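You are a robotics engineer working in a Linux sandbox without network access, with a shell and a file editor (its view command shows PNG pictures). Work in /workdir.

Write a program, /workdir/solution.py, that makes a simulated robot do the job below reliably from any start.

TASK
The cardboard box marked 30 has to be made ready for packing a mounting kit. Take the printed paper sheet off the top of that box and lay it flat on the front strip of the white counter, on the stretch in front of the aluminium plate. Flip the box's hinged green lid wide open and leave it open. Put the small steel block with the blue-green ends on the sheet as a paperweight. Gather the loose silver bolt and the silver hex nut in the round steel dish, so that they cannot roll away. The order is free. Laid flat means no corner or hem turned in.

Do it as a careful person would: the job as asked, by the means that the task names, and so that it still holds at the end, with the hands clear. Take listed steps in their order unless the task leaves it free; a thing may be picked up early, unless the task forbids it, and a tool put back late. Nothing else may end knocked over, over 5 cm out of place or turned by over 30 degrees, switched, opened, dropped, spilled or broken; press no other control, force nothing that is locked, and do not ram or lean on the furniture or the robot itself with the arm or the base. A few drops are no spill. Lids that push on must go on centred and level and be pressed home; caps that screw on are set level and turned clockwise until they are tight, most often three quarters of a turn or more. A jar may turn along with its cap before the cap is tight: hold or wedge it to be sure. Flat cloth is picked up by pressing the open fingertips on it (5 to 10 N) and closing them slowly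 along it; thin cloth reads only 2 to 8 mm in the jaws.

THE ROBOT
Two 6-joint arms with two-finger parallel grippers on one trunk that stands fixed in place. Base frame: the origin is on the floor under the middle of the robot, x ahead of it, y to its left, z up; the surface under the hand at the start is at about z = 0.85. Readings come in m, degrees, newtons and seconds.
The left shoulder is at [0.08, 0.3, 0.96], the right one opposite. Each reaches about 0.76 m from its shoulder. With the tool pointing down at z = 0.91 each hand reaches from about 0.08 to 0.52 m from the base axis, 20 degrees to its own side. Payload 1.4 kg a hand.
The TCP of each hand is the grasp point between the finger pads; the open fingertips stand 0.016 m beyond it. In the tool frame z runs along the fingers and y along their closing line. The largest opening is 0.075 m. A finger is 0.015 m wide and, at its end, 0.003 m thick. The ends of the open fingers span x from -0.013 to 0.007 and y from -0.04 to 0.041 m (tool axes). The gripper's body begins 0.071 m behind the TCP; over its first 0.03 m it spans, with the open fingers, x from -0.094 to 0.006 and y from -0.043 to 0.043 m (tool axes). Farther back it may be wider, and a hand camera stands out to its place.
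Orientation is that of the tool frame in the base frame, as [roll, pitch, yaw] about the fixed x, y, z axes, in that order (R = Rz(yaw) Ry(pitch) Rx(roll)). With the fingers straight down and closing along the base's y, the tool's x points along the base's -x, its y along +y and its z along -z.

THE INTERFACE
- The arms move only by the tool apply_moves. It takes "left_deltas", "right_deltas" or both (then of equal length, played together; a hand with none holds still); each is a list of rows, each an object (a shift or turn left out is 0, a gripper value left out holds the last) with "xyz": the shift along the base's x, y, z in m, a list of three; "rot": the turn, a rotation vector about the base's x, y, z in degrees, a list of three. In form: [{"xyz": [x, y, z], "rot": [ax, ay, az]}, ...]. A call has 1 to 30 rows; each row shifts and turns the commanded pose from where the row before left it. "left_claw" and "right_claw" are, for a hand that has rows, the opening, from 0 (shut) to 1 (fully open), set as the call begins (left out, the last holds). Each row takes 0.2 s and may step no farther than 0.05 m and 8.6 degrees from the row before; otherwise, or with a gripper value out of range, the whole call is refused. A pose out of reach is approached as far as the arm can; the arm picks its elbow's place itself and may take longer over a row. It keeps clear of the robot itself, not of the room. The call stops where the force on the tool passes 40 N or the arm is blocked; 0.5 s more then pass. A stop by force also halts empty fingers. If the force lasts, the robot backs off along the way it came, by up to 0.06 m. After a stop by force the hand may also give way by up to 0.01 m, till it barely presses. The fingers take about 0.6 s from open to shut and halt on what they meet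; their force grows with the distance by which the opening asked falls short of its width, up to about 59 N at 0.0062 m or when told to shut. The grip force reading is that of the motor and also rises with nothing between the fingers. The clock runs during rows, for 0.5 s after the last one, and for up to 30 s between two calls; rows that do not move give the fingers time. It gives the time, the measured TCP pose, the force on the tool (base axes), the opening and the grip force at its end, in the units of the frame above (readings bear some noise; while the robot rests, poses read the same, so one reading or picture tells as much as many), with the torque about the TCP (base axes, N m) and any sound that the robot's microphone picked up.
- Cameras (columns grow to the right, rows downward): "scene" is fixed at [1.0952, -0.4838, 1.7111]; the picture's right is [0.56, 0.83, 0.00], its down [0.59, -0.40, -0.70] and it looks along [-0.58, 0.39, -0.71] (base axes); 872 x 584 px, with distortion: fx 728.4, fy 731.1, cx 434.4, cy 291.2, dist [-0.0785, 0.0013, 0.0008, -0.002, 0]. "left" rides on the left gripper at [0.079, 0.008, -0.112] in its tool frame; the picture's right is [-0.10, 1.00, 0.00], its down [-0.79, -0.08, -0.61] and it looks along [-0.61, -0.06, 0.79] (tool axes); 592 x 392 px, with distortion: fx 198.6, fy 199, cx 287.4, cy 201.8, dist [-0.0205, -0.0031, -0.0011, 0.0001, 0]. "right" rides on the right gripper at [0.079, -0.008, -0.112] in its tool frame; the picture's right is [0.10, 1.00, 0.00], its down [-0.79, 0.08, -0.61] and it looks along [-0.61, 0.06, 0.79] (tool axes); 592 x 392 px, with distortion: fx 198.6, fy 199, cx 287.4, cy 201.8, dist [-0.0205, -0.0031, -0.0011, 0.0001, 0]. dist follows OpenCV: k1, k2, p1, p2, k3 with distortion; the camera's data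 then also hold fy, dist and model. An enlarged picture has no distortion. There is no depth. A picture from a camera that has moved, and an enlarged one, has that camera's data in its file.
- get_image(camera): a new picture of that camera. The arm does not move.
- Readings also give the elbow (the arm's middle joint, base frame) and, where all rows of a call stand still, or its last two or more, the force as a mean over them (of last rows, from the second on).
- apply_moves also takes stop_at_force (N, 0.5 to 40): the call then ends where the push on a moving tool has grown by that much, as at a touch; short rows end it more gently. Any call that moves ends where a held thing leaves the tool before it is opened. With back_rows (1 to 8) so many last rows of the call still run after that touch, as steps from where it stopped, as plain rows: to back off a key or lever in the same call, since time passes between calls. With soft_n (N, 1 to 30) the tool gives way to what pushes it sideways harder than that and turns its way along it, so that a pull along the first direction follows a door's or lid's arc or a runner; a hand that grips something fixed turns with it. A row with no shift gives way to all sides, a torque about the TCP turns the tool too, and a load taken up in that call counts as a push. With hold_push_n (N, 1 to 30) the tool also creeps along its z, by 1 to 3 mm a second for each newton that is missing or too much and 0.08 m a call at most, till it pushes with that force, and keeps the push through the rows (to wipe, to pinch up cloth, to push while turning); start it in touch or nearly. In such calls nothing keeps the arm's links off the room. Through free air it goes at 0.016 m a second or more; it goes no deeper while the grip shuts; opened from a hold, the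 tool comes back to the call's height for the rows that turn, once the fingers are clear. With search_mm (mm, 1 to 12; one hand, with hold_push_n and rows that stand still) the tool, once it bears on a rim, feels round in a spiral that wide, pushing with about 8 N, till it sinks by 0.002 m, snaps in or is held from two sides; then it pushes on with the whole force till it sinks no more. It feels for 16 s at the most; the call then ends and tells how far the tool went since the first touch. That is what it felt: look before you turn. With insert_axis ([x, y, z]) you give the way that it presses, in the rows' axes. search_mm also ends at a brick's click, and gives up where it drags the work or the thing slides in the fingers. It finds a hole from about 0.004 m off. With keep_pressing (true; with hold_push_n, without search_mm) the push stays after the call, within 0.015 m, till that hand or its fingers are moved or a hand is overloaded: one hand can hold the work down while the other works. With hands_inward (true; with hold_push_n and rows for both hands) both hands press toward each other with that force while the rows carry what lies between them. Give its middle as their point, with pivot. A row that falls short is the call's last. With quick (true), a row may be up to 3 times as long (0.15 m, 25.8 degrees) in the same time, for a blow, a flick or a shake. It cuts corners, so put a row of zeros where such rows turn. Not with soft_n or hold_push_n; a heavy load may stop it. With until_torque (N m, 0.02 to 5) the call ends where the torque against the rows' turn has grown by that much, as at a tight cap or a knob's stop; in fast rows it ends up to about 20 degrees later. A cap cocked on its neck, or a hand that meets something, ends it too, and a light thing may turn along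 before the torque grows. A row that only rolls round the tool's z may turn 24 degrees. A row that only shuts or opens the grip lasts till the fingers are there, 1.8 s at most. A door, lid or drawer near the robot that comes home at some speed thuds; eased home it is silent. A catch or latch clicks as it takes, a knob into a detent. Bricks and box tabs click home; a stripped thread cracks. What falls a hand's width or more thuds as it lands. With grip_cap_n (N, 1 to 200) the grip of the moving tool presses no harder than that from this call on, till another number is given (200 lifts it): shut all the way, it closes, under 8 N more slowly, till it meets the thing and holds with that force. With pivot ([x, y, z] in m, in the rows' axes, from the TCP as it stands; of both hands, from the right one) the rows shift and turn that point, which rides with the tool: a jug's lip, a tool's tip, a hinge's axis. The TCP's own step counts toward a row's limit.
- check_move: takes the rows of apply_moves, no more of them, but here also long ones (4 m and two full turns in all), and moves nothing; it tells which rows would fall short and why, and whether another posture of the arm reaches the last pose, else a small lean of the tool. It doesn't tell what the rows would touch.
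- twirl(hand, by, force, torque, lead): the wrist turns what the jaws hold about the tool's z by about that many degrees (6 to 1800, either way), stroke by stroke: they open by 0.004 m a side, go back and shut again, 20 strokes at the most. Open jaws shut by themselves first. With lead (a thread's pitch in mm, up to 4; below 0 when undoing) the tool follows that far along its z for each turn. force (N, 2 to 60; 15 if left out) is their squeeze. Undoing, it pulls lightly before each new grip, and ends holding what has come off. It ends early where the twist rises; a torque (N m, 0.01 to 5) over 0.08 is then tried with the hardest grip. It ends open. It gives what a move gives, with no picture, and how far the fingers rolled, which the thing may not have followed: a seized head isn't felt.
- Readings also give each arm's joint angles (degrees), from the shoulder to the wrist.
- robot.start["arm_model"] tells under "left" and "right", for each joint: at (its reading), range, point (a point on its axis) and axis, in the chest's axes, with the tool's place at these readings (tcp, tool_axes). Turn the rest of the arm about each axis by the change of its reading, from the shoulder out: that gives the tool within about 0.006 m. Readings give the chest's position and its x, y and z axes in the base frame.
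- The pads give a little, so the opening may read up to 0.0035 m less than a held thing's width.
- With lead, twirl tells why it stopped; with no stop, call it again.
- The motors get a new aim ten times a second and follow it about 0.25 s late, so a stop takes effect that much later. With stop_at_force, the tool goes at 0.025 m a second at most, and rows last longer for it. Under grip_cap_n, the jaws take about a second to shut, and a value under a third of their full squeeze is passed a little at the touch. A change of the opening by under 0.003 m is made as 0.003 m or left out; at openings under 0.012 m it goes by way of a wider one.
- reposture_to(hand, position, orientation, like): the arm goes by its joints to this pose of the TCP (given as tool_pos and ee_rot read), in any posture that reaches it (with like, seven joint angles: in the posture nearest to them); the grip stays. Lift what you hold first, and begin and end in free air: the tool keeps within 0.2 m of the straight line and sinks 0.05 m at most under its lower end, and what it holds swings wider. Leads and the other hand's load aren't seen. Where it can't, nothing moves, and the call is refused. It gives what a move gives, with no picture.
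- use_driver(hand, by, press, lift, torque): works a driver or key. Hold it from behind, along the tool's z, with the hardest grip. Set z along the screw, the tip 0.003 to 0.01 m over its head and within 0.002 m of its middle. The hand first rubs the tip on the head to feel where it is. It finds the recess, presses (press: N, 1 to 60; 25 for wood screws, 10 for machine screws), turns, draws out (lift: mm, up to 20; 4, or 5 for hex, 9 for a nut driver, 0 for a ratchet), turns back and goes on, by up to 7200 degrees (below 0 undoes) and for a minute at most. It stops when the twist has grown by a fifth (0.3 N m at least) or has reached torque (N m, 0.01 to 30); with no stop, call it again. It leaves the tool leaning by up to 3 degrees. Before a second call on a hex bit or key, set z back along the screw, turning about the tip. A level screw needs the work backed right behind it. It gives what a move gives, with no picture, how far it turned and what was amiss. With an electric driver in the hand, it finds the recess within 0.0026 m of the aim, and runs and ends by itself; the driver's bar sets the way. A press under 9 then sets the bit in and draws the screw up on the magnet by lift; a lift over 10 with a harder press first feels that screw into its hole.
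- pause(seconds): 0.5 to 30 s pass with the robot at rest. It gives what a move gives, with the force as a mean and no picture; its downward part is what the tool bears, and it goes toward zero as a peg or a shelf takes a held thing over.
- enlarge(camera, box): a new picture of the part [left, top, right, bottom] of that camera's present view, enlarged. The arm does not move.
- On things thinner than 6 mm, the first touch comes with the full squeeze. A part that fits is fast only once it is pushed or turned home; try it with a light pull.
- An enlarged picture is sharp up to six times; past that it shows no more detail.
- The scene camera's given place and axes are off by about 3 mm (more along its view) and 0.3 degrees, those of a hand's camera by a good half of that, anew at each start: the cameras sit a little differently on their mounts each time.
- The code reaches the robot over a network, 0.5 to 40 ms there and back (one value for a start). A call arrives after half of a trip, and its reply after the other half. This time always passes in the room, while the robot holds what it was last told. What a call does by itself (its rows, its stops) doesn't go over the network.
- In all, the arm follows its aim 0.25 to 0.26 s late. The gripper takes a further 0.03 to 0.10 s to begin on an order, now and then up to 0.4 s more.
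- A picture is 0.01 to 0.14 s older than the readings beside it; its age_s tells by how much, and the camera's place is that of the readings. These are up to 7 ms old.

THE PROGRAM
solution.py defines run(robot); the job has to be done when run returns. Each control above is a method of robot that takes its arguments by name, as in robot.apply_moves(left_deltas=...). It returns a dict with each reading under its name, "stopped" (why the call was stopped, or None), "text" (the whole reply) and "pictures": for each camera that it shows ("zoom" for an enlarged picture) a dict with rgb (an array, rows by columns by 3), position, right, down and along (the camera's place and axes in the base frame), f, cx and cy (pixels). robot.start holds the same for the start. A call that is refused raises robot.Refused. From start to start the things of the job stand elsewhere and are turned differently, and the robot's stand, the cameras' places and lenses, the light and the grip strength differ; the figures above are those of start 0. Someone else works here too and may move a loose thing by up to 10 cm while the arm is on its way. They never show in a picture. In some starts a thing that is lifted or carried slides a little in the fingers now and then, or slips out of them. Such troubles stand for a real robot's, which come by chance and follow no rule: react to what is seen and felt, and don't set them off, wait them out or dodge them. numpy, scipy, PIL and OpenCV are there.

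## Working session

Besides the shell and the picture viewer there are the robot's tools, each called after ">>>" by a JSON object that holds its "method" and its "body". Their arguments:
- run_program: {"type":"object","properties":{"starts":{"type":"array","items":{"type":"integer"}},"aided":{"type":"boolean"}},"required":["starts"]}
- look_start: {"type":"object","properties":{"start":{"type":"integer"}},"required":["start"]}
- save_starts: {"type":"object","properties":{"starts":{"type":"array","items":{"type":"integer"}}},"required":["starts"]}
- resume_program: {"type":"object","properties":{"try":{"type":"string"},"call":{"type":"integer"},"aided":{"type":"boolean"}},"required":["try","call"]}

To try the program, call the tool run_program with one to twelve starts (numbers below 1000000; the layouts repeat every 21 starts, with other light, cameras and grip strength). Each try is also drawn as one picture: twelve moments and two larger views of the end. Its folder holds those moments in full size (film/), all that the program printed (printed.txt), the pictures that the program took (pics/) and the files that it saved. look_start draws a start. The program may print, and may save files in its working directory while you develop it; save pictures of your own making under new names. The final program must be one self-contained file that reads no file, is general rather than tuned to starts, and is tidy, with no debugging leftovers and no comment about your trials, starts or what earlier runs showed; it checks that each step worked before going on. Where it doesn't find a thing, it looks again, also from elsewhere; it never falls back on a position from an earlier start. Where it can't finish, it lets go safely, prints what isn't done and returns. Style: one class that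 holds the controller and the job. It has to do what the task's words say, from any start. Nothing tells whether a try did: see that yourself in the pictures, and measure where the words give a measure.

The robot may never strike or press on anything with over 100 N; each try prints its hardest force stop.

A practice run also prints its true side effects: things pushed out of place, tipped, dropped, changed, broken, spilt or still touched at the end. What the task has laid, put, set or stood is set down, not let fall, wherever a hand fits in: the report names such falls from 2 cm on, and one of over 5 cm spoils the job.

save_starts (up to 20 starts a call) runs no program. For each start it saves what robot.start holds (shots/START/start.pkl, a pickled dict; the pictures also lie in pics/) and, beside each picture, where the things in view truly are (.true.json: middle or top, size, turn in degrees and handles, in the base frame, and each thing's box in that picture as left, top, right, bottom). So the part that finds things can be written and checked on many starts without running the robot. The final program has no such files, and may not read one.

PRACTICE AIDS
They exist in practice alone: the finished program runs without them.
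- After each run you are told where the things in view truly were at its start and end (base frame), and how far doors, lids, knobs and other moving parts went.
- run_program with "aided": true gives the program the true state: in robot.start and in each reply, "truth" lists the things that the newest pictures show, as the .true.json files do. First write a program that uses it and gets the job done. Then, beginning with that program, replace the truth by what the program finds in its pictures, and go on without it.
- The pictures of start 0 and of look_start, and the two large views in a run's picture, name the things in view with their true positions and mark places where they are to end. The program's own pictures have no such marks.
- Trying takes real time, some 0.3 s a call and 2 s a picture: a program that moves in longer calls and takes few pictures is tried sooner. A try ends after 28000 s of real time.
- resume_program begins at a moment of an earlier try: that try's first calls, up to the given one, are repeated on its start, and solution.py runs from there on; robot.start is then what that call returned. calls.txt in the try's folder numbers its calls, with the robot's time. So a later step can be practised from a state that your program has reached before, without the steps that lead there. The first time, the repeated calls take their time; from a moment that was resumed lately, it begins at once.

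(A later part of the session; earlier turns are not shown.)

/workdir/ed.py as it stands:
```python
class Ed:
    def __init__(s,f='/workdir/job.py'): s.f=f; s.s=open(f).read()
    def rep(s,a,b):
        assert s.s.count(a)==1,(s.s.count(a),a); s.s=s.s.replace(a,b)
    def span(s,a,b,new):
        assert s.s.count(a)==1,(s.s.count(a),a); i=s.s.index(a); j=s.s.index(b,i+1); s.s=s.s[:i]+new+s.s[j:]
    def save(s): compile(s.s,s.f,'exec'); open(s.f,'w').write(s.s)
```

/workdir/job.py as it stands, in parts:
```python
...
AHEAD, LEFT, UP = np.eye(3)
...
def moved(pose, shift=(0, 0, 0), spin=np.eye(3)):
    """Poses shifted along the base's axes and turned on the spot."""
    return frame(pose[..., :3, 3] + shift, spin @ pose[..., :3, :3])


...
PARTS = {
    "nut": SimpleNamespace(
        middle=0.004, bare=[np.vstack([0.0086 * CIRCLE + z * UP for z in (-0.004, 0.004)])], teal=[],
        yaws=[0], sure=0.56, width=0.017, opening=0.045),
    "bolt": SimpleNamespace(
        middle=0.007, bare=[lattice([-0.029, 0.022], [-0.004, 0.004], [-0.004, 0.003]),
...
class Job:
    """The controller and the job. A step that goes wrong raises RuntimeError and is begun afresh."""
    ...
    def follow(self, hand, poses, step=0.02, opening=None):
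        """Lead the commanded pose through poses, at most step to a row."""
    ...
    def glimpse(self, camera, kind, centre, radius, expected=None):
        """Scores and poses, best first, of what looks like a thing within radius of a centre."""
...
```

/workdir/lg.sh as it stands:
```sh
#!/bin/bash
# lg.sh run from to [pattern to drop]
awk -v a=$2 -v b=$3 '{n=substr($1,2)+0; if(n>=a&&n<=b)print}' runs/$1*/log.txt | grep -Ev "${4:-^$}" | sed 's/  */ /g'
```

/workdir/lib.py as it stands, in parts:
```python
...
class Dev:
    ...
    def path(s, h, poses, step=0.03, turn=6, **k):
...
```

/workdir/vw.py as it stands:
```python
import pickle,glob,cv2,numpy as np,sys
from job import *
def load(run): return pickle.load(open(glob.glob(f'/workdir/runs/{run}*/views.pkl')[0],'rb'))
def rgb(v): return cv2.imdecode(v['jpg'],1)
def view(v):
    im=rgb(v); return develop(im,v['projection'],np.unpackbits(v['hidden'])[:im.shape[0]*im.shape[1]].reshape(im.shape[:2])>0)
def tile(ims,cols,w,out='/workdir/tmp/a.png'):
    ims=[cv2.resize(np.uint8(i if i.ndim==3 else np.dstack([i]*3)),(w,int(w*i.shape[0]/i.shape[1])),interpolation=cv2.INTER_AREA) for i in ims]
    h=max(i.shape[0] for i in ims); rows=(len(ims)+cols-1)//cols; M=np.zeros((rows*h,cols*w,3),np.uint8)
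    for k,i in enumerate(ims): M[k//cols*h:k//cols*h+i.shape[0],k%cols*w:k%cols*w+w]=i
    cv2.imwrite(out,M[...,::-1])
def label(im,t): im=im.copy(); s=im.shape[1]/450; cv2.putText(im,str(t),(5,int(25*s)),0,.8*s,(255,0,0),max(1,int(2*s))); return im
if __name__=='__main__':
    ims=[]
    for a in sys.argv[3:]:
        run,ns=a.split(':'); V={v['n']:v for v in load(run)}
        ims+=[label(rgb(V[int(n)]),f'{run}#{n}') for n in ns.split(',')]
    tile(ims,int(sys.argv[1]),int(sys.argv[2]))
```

```bash
cd /workdir && python3 vw.py 3 560 046_start103:53,65,73,203,270,285; ./lg.sh 046_start121 150 270 ' (touch|withdraw|straddle|grip|stroke|press|relax|catch_lid|sweep_lid) ' | cut -c1-170 | head -70
```

```text
#153 slide_sheet l aim [581 84 979] at 580.7 86.3 981.5 rot [ 0.1 -0.5 0.3] op 68.0 F [-7 5 -1]
#154 glimpse left sheet 0.04 0.88 [664 102 918] 0; 0.18 [662 114 851] -95 | true ('[660 101 918]', None)
#154 overhang [36] yaw 0.4 ('[660 101 918]', 1.0) [696 95 886]
#155 grip_sheet l aim [565 104 925] at 566.3 105.2 929.0 rot [-0.9 0. -0.4] op 68.0 F [0 1 3]
#157 align left 0.62 dz [2] [ 1.1 -1.2 -0. ] box [705 92] 0.3 | true ('[696 95]', 0.0) -0.0
#158 grip_sheet l aim [579 102 920] at 576.5 102.2 924.2 rot [-0.3 -0.5 0.1] op 40.0 F [-5 1 1]
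#159 grip_sheet l aim [592 101 917] at 588.7 102.0 921.3 rot [-0.4 -0.5 0.2] op 40.0 F [-4 2 2]
#160 grip_sheet l aim [607 101 919] at 603.5 102.2 922.5 rot [-0.6 -0.4 -0.1] op 40.0 F [-2 1 0]
#161 grip_sheet l aim [621 101 920] at 618.0 101.3 924.6 rot [-0.7 -0.4 -0.1] op 40.0 F [-1 1 1]
#163 lay_sheet l aim [508 101 911] at 510.5 100.6 909.4 rot [-0.4 -0.3 -0.5] op 1.4 F [3 0 1]
#164 lay_sheet l aim [453 64 895] at 454.6 63.7 892.2 rot [-0.3 -0.2 -0.6] op 1.4 F [ 2 -2 0]
#165 lay_sheet l aim [444 64 890] at 444.6 64.7 885.7 rot [ 0.3 0.3 -0.6] op 1.4 F [ 4 -3 0]
#166 lay_sheet l aim [437 63 883] at 438.5 63.2 884.2 rot [-0.3 -0.2 -0.6] op 1.4 F [ 2 -1 0]
#167 lay_sheet l aim [442 62 893] at 438.4 65.8 885.0 rot [ 0.5 0.7 -0.2] op 22.3 F [ 0 0 -2]
#168 lay_sheet l aim [397 62 893] at 397.7 63.0 888.5 rot [-0.1 0.6 -0.3] op 22.3 F [ 3 -3 -1]
#171 travel l aim [270 360 1030] at 270.4 362.5 1030.8 rot [ 0.6 -0.3 -0.1] op 22.3 F [3 0 2]
#172 glimpse scene sheet 0.11 0.87 [476 51 851] -0; 0.41 [488 7 918] 1 | true ('[479 66 850]', None)
#172 STEP lay_sheet True t=208 real=572
#173 glimpse scene box 0.11 0.81 [692 81 917] -0; 0.18 [775 150 917] 93 | true ('[696 95 886]', -90.0)
#174 travel l aim [566 84 988] at 562.3 86.0 985.3 rot [-0.5 1.1 0.7] op 0.0 F [-4 4 0]
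#175 see_lid l aim [582 84 972] at 579.4 80.3 979.4 rot [-0.8 0.1 0.3] op 0.0 F [ 2 -4 2]
#176 align left 0.79 dz [4] [ 0.9 -0.7 -0. ] box [705 97] 0.8 | true ('[696 95]', 0.0) -0.0
#177 lid 0 true (-0.0, '[751 95 918]')
#179 align left 0.77 dz [4] [ 1.3 -0.1 -0. ] box [705 94] 0.1 | true ('[696 95]', 0.0) -0.0
#187 see_lid l aim [594 97 972] at 591.8 93.9 976.6 rot [-0.3 -0.4 0.3] op 0.0 F [-7 5 -1]
#188 align left 0.69 dz [6] [ 0.9 0.3 -0. ] box [718 92] 1.7 | true ('[713 93]', 1.0) 42.1
#189 lid 45 true (42.1, '[768 94 918]')
#198 see_lid l aim [607 91 972] at 609.1 87.5 964.2 rot [-0.1 0.9 0.2] op 0.0 F [ 0 0 -2]
#199 align left 0.69 dz [3] [ 0.9 0.7 -0. ] box [717 92] 1.8 | true ('[713 93]', 1.0) 165.0
#200 lid 165 true (165.0, '[768 94 918]')
#203 travel l aim [270 360 1030] at 271.3 357.2 1029.4 rot [-0.2 -0.3 -0.2] op 0.0 F [2 1 2]
#203 STEP open_lid True t=265 real=685
#204 glimpse scene sheet 0.11 0.88 [476 51 851] -0; 0.41 [488 7 918] 1 | true ('[479 66 850]', None)
#205 glimpse scene block 0.03 0.69 [403 189 850] 128 | true ('[404 205 859]', 131.0)
#205 grasp block left [401 191 867] tilt 15 lean 0 yaw 128 cost 21
#206 travel l aim [401 191 937] at 395.6 193.2 934.8 rot [0.5 0.9 1. ] op 75.1 F [-3 1 -2]
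#208 glimpse left block 0.04 0.80 [405 206 850] 132 | true ('[404 205 859]', 131.0)
#210 glimpse left block 0.04 0.77 [406 208 850] 132 | true ('[404 205 859]', 131.0)
#217 glimpse left block 0.03 0.71 [406 208 850] 132 | true ('[404 205 859]', 131.0)
#218 pick l aim [404 210 855] at 401.4 207.8 866.1 rot [-0.5 0.4 0.5] op 57.1 F [2 0 8]
#219 pick l aim [401 208 871] at 399.0 206.4 866.9 rot [ 0. 0.6 -0.1] op 57.1 F [-5 2 -2]
#220 pick l aim [403 209 875] at 399.2 207.6 870.6 rot [0.1 0.9 0.1] op 57.1 F [ 1 0 -1]
#221 pick l aim [405 209 876] at 400.2 207.8 872.4 rot [0.1 0.8 0.2] op 57.1 F [-3 1 -1]
#223 pick l aim [400 209 909] at 400.3 209.0 908.6 rot [0. 0. 0.] op 0.0 F [-1 0 0]
#223 Starting a step afresh: the left hand was stopped (stopped in row 5 (left hand): the held thing left the tool; the commanded pose is now the measured one).
#227 travel l aim [270 360 1030] at 274.1 359.0 1032.4 rot [ 0.1 -0.5 -0.6] op 14.9 F [ 1 -1 3]
#228 glimpse scene sheet 0.11 0.88 [476 51 851] -0; 0.41 [488 7 918] 1 | true ('[479 66 850]', None)
#229 glimpse scene block 0.03 0.69 [404 194 850] 136 | true ('[405 210 859]', 134.0)
#229 grasp block left [401 197 867] tilt 20 lean 0 yaw 136 cost 25
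#230 travel l aim [401 197 937] at 393.7 200.4 934.0 rot [0.7 0.3 1.3] op 74.9 F [0 1 0]
#232 glimpse left block 0.04 0.79 [407 211 850] 136 | true ('[405 210 859]', 134.0)
#234 glimpse left block 0.04 0.78 [406 213 850] 136 | true ('[405 210 859]', 134.0)
#241 glimpse left block 0.03 0.74 [407 213 850] 136 | true ('[405 210 859]', 134.0)
#242 pick l aim [403 216 855] at 397.2 214.5 865.9 rot [-0.8 0.2 0.9] op 57.1 F [-2 0 8]
#243 pick l aim [397 214 871] at 394.5 213.8 867.4 rot [0.1 0.3 0.2] op 56.9 F [ 1 0 -2]
#244 pick l aim [399 215 874] at 392.5 215.1 867.0 rot [0.2 0.8 0.3] op 56.9 F [ 0 0 -2]
#245 pick l aim [403 215 878] at 396.7 214.5 873.8 rot [0.1 0.6 0.3] op 56.9 F [-2 0 -1]
#247 pick l aim [403 215 918] at 395.1 216.0 907.1 rot [0.5 2. 0.4] op 46.1 F [ 3 0 -3]
#248 travel l aim [474 55 902] at 467.3 59.3 898.4 rot [0.6 0.6 0.8] op 45.7 F [-5 3 -3]
#249 set_down l aim [474 55 892] at 469.3 56.9 893.7 rot [0.4 0.1 0.7] op 45.7 F [0 0 0]
#250 set_down l aim [478 53 888] at 469.0 58.0 883.7 rot [0.8 1.1 0.7] op 45.7 F [-4 2 -2]
#251 set_down l aim [482 51 890] at 475.0 54.2 887.2 rot [0.6 0.6 0.7] op 45.7 F [-8 5 -2]
#259 set_down l aim [482 50 930] at 477.7 52.2 924.5 rot [0.4 0.5 0.6] op 57.8 F [ 3 -1 -1]
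#262 travel l aim [270 360 1030] at 265.8 359.5 1029.5 rot [-0.4 0.5 -0. ] op 57.8 F [ 3 -1 4]
#263 glimpse scene sheet 0.11 0.63 [462 47 851] 23; 0.25 [475 1 918] 24 | true ('[464 61 850]', None)
#264 glimpse scene block 0.03 0.54 [484 27 855] 120; 0.28 [454 68 855] 132 | true ('[484 44 860]', 121.0)
#264 STEP weight_sheet True t=336 real=838
#265 glimpse scene dish 0.11 0.68 [453 -289 892] 0 | true ('[458 -279 871]', 106.0)
#265 STEP bolt True t=336 real=840
#266 glimpse scene dish 0.11 0.68 [453 -290 892] 0 | true ('[458 -279 871]', 106.0)
```

View /workdir/tmp/a.png

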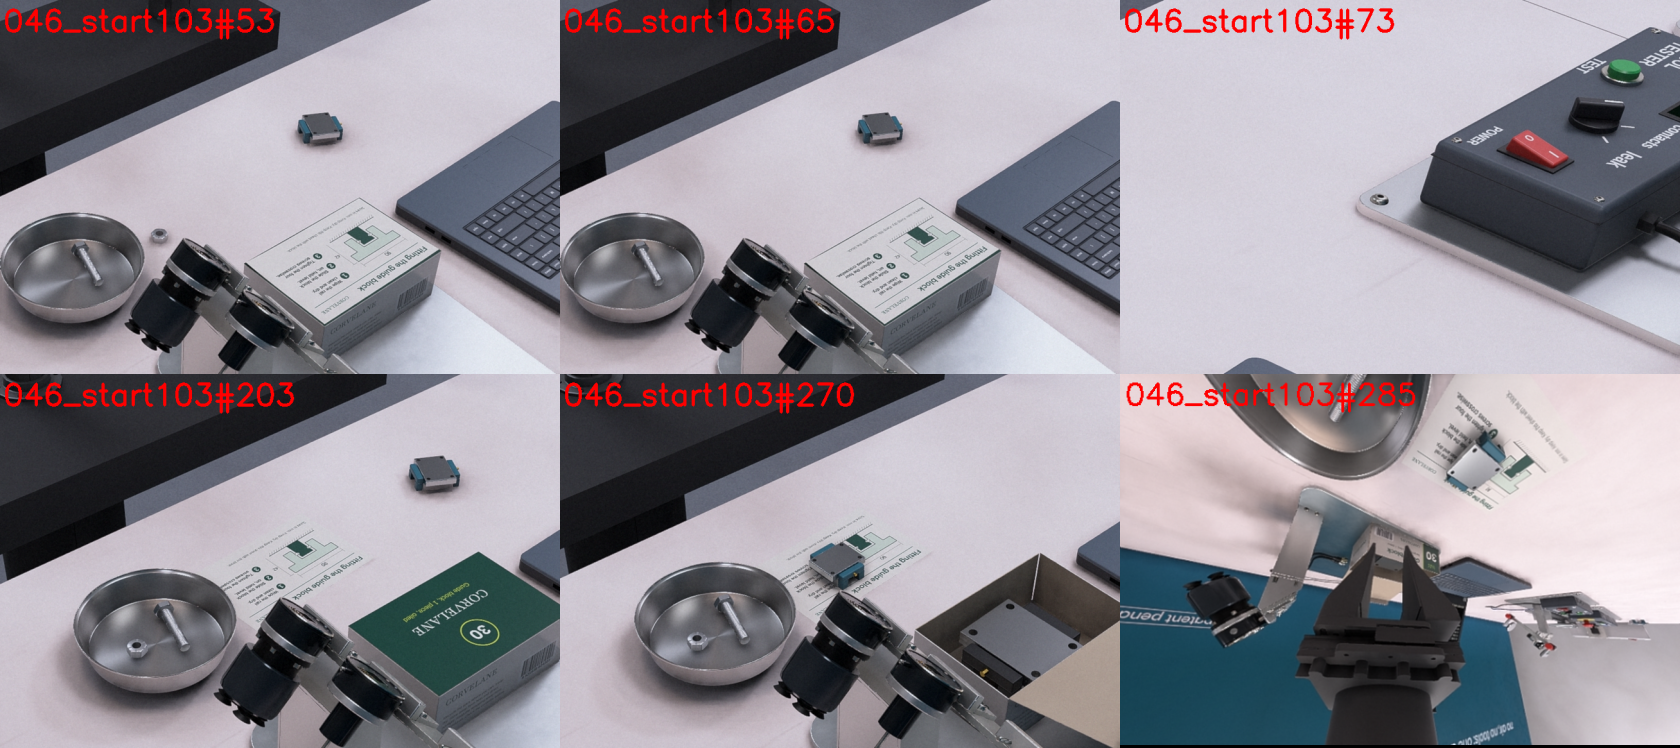

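```bash
cd /workdir && ./lg.sh 046_start121 241 262 | cut -c1-170; ./lg.sh 046_start103 248 268 | cut -c1-170;  python3 vw.py 3 560 046_start121:241,263,264
```

```text
#241 glimpse left block 0.03 0.74 [407 213 850] 136 | true ('[405 210 859]', 134.0)
#242 pick l aim [403 216 855] at 397.2 214.5 865.9 rot [-0.8 0.2 0.9] op 57.1 F [-2 0 8]
#243 pick l aim [397 214 871] at 394.5 213.8 867.4 rot [0.1 0.3 0.2] op 56.9 F [ 1 0 -2]
#244 pick l aim [399 215 874] at 392.5 215.1 867.0 rot [0.2 0.8 0.3] op 56.9 F [ 0 0 -2]
#245 pick l aim [403 215 878] at 396.7 214.5 873.8 rot [0.1 0.6 0.3] op 56.9 F [-2 0 -1]
#246 grip l aim [403 215 878] at 396.7 214.9 874.0 rot [0.1 0.6 0.4] op 46.1 F [1 0 0]
#247 pick l aim [403 215 918] at 395.1 216.0 907.1 rot [0.5 2. 0.4] op 46.1 F [ 3 0 -3]
#248 travel l aim [474 55 902] at 467.3 59.3 898.4 rot [0.6 0.6 0.8] op 45.7 F [-5 3 -3]
#249 set_down l aim [474 55 892] at 469.3 56.9 893.7 rot [0.4 0.1 0.7] op 45.7 F [0 0 0]
#250 set_down l aim [478 53 888] at 469.0 58.0 883.7 rot [0.8 1.1 0.7] op 45.7 F [-4 2 -2]
#251 set_down l aim [482 51 890] at 475.0 54.2 887.2 rot [0.6 0.6 0.7] op 45.7 F [-8 5 -2]
#252 touch l aim [482 51 886] at 475.1 54.0 884.7 rot [0.6 0.7 0.7] op 45.7 F [-4 4 -1]
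#253 touch l aim [482 51 882] at 477.4 52.6 884.1 rot [0.3 0.2 0.7] op 45.7 F [0 0 1]
#254 touch l aim [482 51 878] at 477.7 52.4 880.7 rot [0.2 0. 0.7] op 45.7 F [-2 1 1]
#255 touch l aim [482 51 874] at 478.9 51.6 880.6 rot [ 0.1 -0.3 0.7] op 45.7 F [ 2 -1 2]
#256 touch l aim [482 51 870] at 481.8 49.8 879.9 rot [-0.4 -1. 0.8] op 45.7 F [ 4 -2 5]
#257 relax l aim [482 50 880] at 479.7 50.5 880.6 rot [-0.2 -0.5 0.6] op 45.7 F [-4 4 -2]
#258 grip l aim [482 50 880] at 480.0 51.1 880.7 rot [-0.2 -0.5 0.7] op 57.8 F [ 0 0 -1]
#259 set_down l aim [482 50 930] at 477.7 52.2 924.5 rot [0.4 0.5 0.6] op 57.8 F [ 3 -1 -1]
#260 withdraw l aim [482 50 960] at 478.5 52.1 962.6 rot [-0. -0.3 0.6] op 57.8 F [-11 6 -4]
#261 withdraw l aim [482 50 990] at 478.3 52.2 991.7 rot [ 0.1 -0. 0.6] op 57.8 F [-10 6 -5]
#262 travel l aim [270 360 1030] at 265.8 359.5 1029.5 rot [-0.4 0.5 -0. ] op 57.8 F [ 3 -1 4]
#248 glimpse left block 0.03 0.76 [420 254 850] 56 | true ('[419 254 859]', 62.0)
#249 pick l aim [418 253 854] at 411.2 253.2 865.6 rot [ 0.1 0.5 -0.1] op 56.9 F [ 1 -1 8]
#250 pick l aim [411 253 871] at 410.8 253.1 866.1 rot [-0.1 0.1 -0.1] op 56.9 F [ 7 -3 -1]
#251 pick l aim [412 253 874] at 409.4 253.1 868.2 rot [-0.2 0.1 -0.2] op 56.9 F [ 3 0 -1]
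#252 pick l aim [413 253 877] at 408.3 253.0 869.7 rot [-0.2 0.5 -0.1] op 56.9 F [ 0 0 -1]
#253 grip l aim [413 253 877] at 406.7 253.0 871.4 rot [-0.3 1.1 -0. ] op 46.0 F [-2 0 1]
#254 pick l aim [413 253 917] at 407.7 252.8 906.3 rot [-0.2 1.8 -0.1] op 46.0 F [ 0 0 -3]
#255 travel l aim [436 12 902] at 430.0 13.1 898.8 rot [0.2 0.8 0.4] op 46.0 F [-5 5 -2]
#256 set_down l aim [436 12 892] at 432.7 11.4 893.9 rot [-0.2 0.3 0.4] op 46.0 F [ 5 -3 1]
#257 set_down l aim [438 13 888] at 434.5 11.9 889.5 rot [-0.1 0.4 0.3] op 46.0 F [-1 0 1]
#258 set_down l aim [439 13 885] at 433.9 11.7 886.0 rot [-0. 0.5 0.2] op 46.0 F [ 5 -3 1]
#259 touch l aim [439 13 881] at 435.1 11.8 882.5 rot [-0.1 0.4 0.2] op 46.0 F [ 3 -2 2]
#260 touch l aim [439 13 877] at 435.2 11.9 879.2 rot [-0.1 0.3 0.2] op 46.0 F [0 0 1]
#261 touch l aim [439 13 873] at 434.3 12.4 873.8 rot [-0. 0.5 0.2] op 46.0 F [-1 0 0]
#262 touch l aim [439 13 869] at 435.7 11.4 873.2 rot [-0.2 0.2 0.2] op 46.0 F [ 5 -5 3]
#263 touch l aim [439 13 865] at 436.8 10.7 873.1 rot [-0.4 -0.1 0.2] op 46.0 F [ 6 -6 5]
#264 relax l aim [437 11 873] at 436.0 9.6 873.4 rot [-0.4 -0. -0. ] op 46.0 F [-4 3 -1]
#265 grip l aim [437 11 873] at 436.0 9.5 873.4 rot [-0.5 0.1 0. ] op 58.1 F [-3 3 0]
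#266 set_down l aim [437 11 923] at 434.3 10.6 917.3 rot [-0. 0.8 -0. ] op 58.1 F [-2 3 -2]
#267 withdraw l aim [437 11 953] at 434.3 11.0 953.7 rot [-0.5 0.1 -0.1] op 58.1 F [-8 6 -3]
#268 withdraw l aim [437 11 983] at 434.4 11.1 981.9 rot [-0.7 -0.2 -0.1] op 58.1 F [-2 2 0]
```

View /workdir/tmp/a.png

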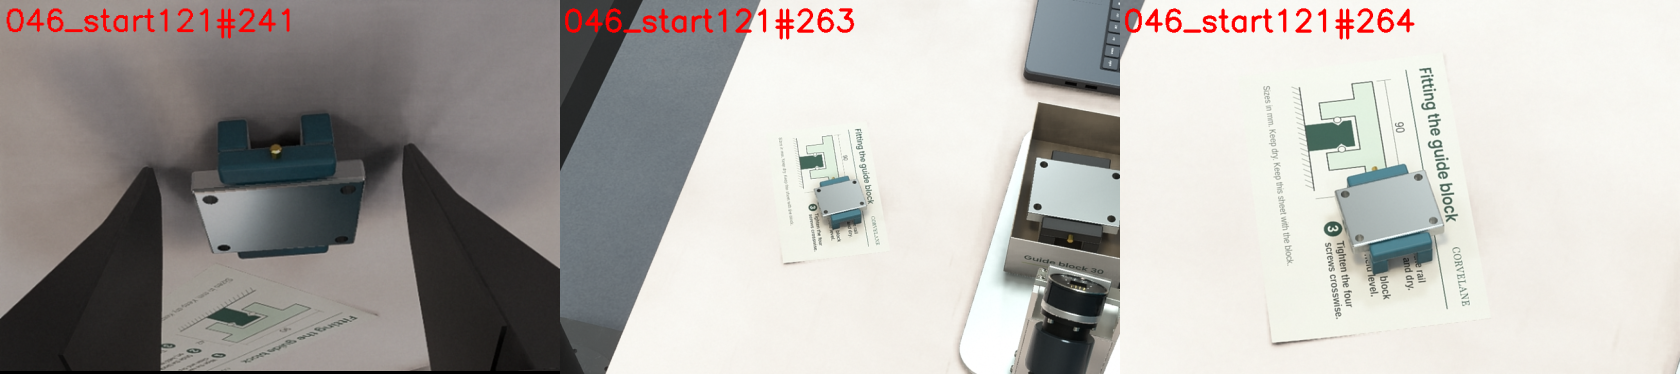

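```bash
cd /workdir && cat > tmp/e1.py <<'EOF'
from ed import Ed
e=Ed()
e.rep('''        else:
            finds = self.glimpse(camera, kind, known[:3, 3], radius)
''','''        else:
            # The block and the rack may hide so much of the sheet's print that its place has to speak for it.
            finds = [(score + 0.15 * (kind == "sheet" and np.linalg.norm((pose - known)[:3, 3]) < 0.03), pose)
                     for score, pose in self.glimpse(camera, kind, known[:3, 3], radius)]
''')
e.rep('''((0.08, -0.2, 0.36), (-0.48, 0.64)) if kind in PARTS''','''[[0.08, -0.26, 0.38]] if kind in PARTS''')
e.save()
EOF
PYTHONPATH=. python3 tmp/e1.py && python3 -c "import job" && grep -n "def lookouts" -A 20 job.py; cat t_plan.py | head -40
```

```text
602:    def lookouts(self, kind):
603-        """Cameras, places and radii to search with; a hand is taken to its lookout before it is named."""
604-        middle = np.array([*(self.bench[:2, 3] if self.bench is not None else (0.65, 0)), COUNTER])
605-        middle -= {"box": 0, "sheet": 0.13}.get(kind, 0.17) * AHEAD
606-        for lanes in [[0.08, -0.26, 0.38]] if kind in PARTS else ([0], [-0.28], [0.28], [-0.56], [0.56]):
607-            yield "scene", [middle + y * LEFT for y in lanes], 0.19
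608-        if kind == "sheet":
609-            self.travel(self.box_hand(), self.over_box(), FULL)
610-            yield self.box_hand(), [self.things["box"][:3, 3]], 0.06
611-        centres = [middle + y * LEFT for y in (-0.1, -0.3, -0.5, 0.1, 0.3, 0.5)]
612-        if kind in self.lost and kind in PARTS and "dish" in self.things:
613-            centres.insert(0, np.array([*self.things["dish"][:2, 3], DISH_FLOOR]))
614-        for centre in centres:
615-            hand = "left" if centre[1] > 0 else "right"
616-            if self.busy - {hand}:
617-                self.withdraw()
618-            self.travel(hand, frame([min(centre[0], 0.5), centre[1], 0.98], attitude(self.bearing(hand, centre), 30)))
619-            yield hand, [centre], 0.05 if centre[2] > COUNTER else 0.13
620-
621-    def credible(self, kind, finds):
622-        """Finds, best first, with less trust in those on other parts, among the gear or where a hand found nothing."""
import pickle,json,time,sys,glob
from types import SimpleNamespace
import job; from job import *
from devjob import NAMES,mm
def make(n):
    st=pickle.load(open(f'shots/{n}/start.pkl','rb')); j=Job(SimpleNamespace(start=st))
    T={}
    for f in glob.glob(f'shots/{n}/pics/*.true.json')+glob.glob(f'shots/{n}/*.true.json'):
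        d=json.load(open(f)); 
        for t in (d if isinstance(d,list) else d.get('things',[])): T[t['name']]=t
    for k,z in (('nut',COUNTER),('bolt',COUNTER),('block',COUNTER),('dish',RIM),('sheet',BOX_TOP)):
        if NAMES[k] in T: t=T[NAMES[k]]; j.things[k]=frame([*t['centre'][:2],z],turn(UP,t.get('yaw',0) if k!='sheet' else 0))
    j.things['box']=j.bench=j.things['sheet']
    return j
if __name__=='__main__':
  for n in (0,3,4,5,6,7,8,9,10,11,12,14,15,16,18,19):
    j=make(n); out=f'{n} box{mm(j.bench[:2,3])} dish{mm(j.things["dish"][:2,3])}'; t0=time.time()
    for k in ('bolt','nut'):
        if k not in j.things: out+=' no '+k; continue
        offsets = np.vstack([[0, 0, 0], 0.016 * CIRCLE[::3], *[0.024 * CIRCLE[::3]] * (k == "nut")])
        goals=np.column_stack([[*j.things["dish"][:2, 3], DISH_FLOOR] + offsets, 600 * np.linalg.norm(offsets, axis=1)])
        try:
            cc,h,g=j.plan_grasp(k,goals); c,d=j.plan_drops(h,k,g[None],goals)
            out+=f' | {k}{mm(g[:2,3])} {h[0]} tilt{np.degrees(np.arccos(-g[2,2])):.0f} lean{np.degrees(np.arcsin(g[2,1])):.0f} room{1000*j.room(g,PARTS[k].opening,[k]):.0f} c{cc:.0f} off{1000*apart(d[0],j.things["dish"]):.0f}'
            j.things[k]=frame([*(outside(d[0],PINCH)+.016*turn(UP,heading(d[0]))[:,1])[:2],DISH_FLOOR],turn(UP,heading(d[0])))
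        except RuntimeError as e: out+=f' | {e}'
    h=j.box_hand(); j.things['sheet']=moved(j.things['sheet'],spin=turn(UP,10)); c,l,sh=j.plan_layout(h); ctr=sh[:3,3]; out+=f' | lay {h[0]} {c:.0f} {mm(ctr[:2]-j.bench[:2,3])} yaw{heading(sh):.0f} p{np.degrees(np.arccos(-l[2,2])):.0f} jut{mm(j.jut(sh))}'
    if 'block' in j.things:
        try:
            cc,h,g=j.plan_grasp('block',np.array([[*ctr[:2],COUNTER+.005,0]])); out+=f' | block{mm(g[:2,3])} {h[0]} tilt{np.degrees(np.arccos(-g[2,2])):.0f}'
        except RuntimeError as e: out+=f' | {e}'
    print(out,f'{time.time()-t0:.1f}s')
```

```bash
cd /workdir && cat > faults.py <<'EOF'
import sys,os; sys.path.insert(0,'/workdir')
import devjob,job
from job import *
MODES={}
class F(devjob.Dev):
    done=False
    def slip(s,hand,then):
        s.done=True
        Job.follow(s,hand,[s.aim[hand]]*2+[then],0.01,opening=s.now[hand+'_opening']+0.012)
        Job.follow(s,hand,[moved(then,-0.01*AHEAD)]*3,0.01,opening=0)
        s.aim[hand]=s.pose(hand); raise RuntimeError('injected slip')
    def grip_sheet(s,hand):
        way=super().grip_sheet(hand)
        if not s.done and s.mode[0]=='A':
            d=int(s.mode[1:])/1000
            share=(d-0.01)/0.06
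            if d<=0.07: p=moved(way[0],(way[1]-way[0])[:3,3]*share); s.follow(hand,[way[0],p],0.01)
            else: p=way[2]; s.follow(hand,way,0.01)
            s.slip(hand,moved(p,-0.03*AHEAD))
        return way
    def carry(s,hand,goals,height):
        out=super().carry(hand,goals,height)
        if not s.done and s.mode=='B'+s.held[hand]: s.slip(hand,s.aim[hand])
        return out
    def pick(s,kind,goals):
        hand=super().pick(kind,goals)
        if not s.done and s.mode=='C'+kind:
            s.done=True; s.things['dish']=moved(s.things['dish'],[0.03,0.085,0])
        return hand
def main(robot,modes,only=None):
    F.mode=modes[int(os.getcwd().split('start')[-1])]; print(F.mode); devjob.main(robot,F,only)
EOF
cat > solution.py <<'EOF'
import sys; sys.path.insert(0,'/workdir')
import faults
def run(robot): faults.main(robot,{110:'A15',112:'A35',114:'A60',108:'A110',109:'Bnut',111:'Cbolt'})
EOF
```

```text
(no output)
```

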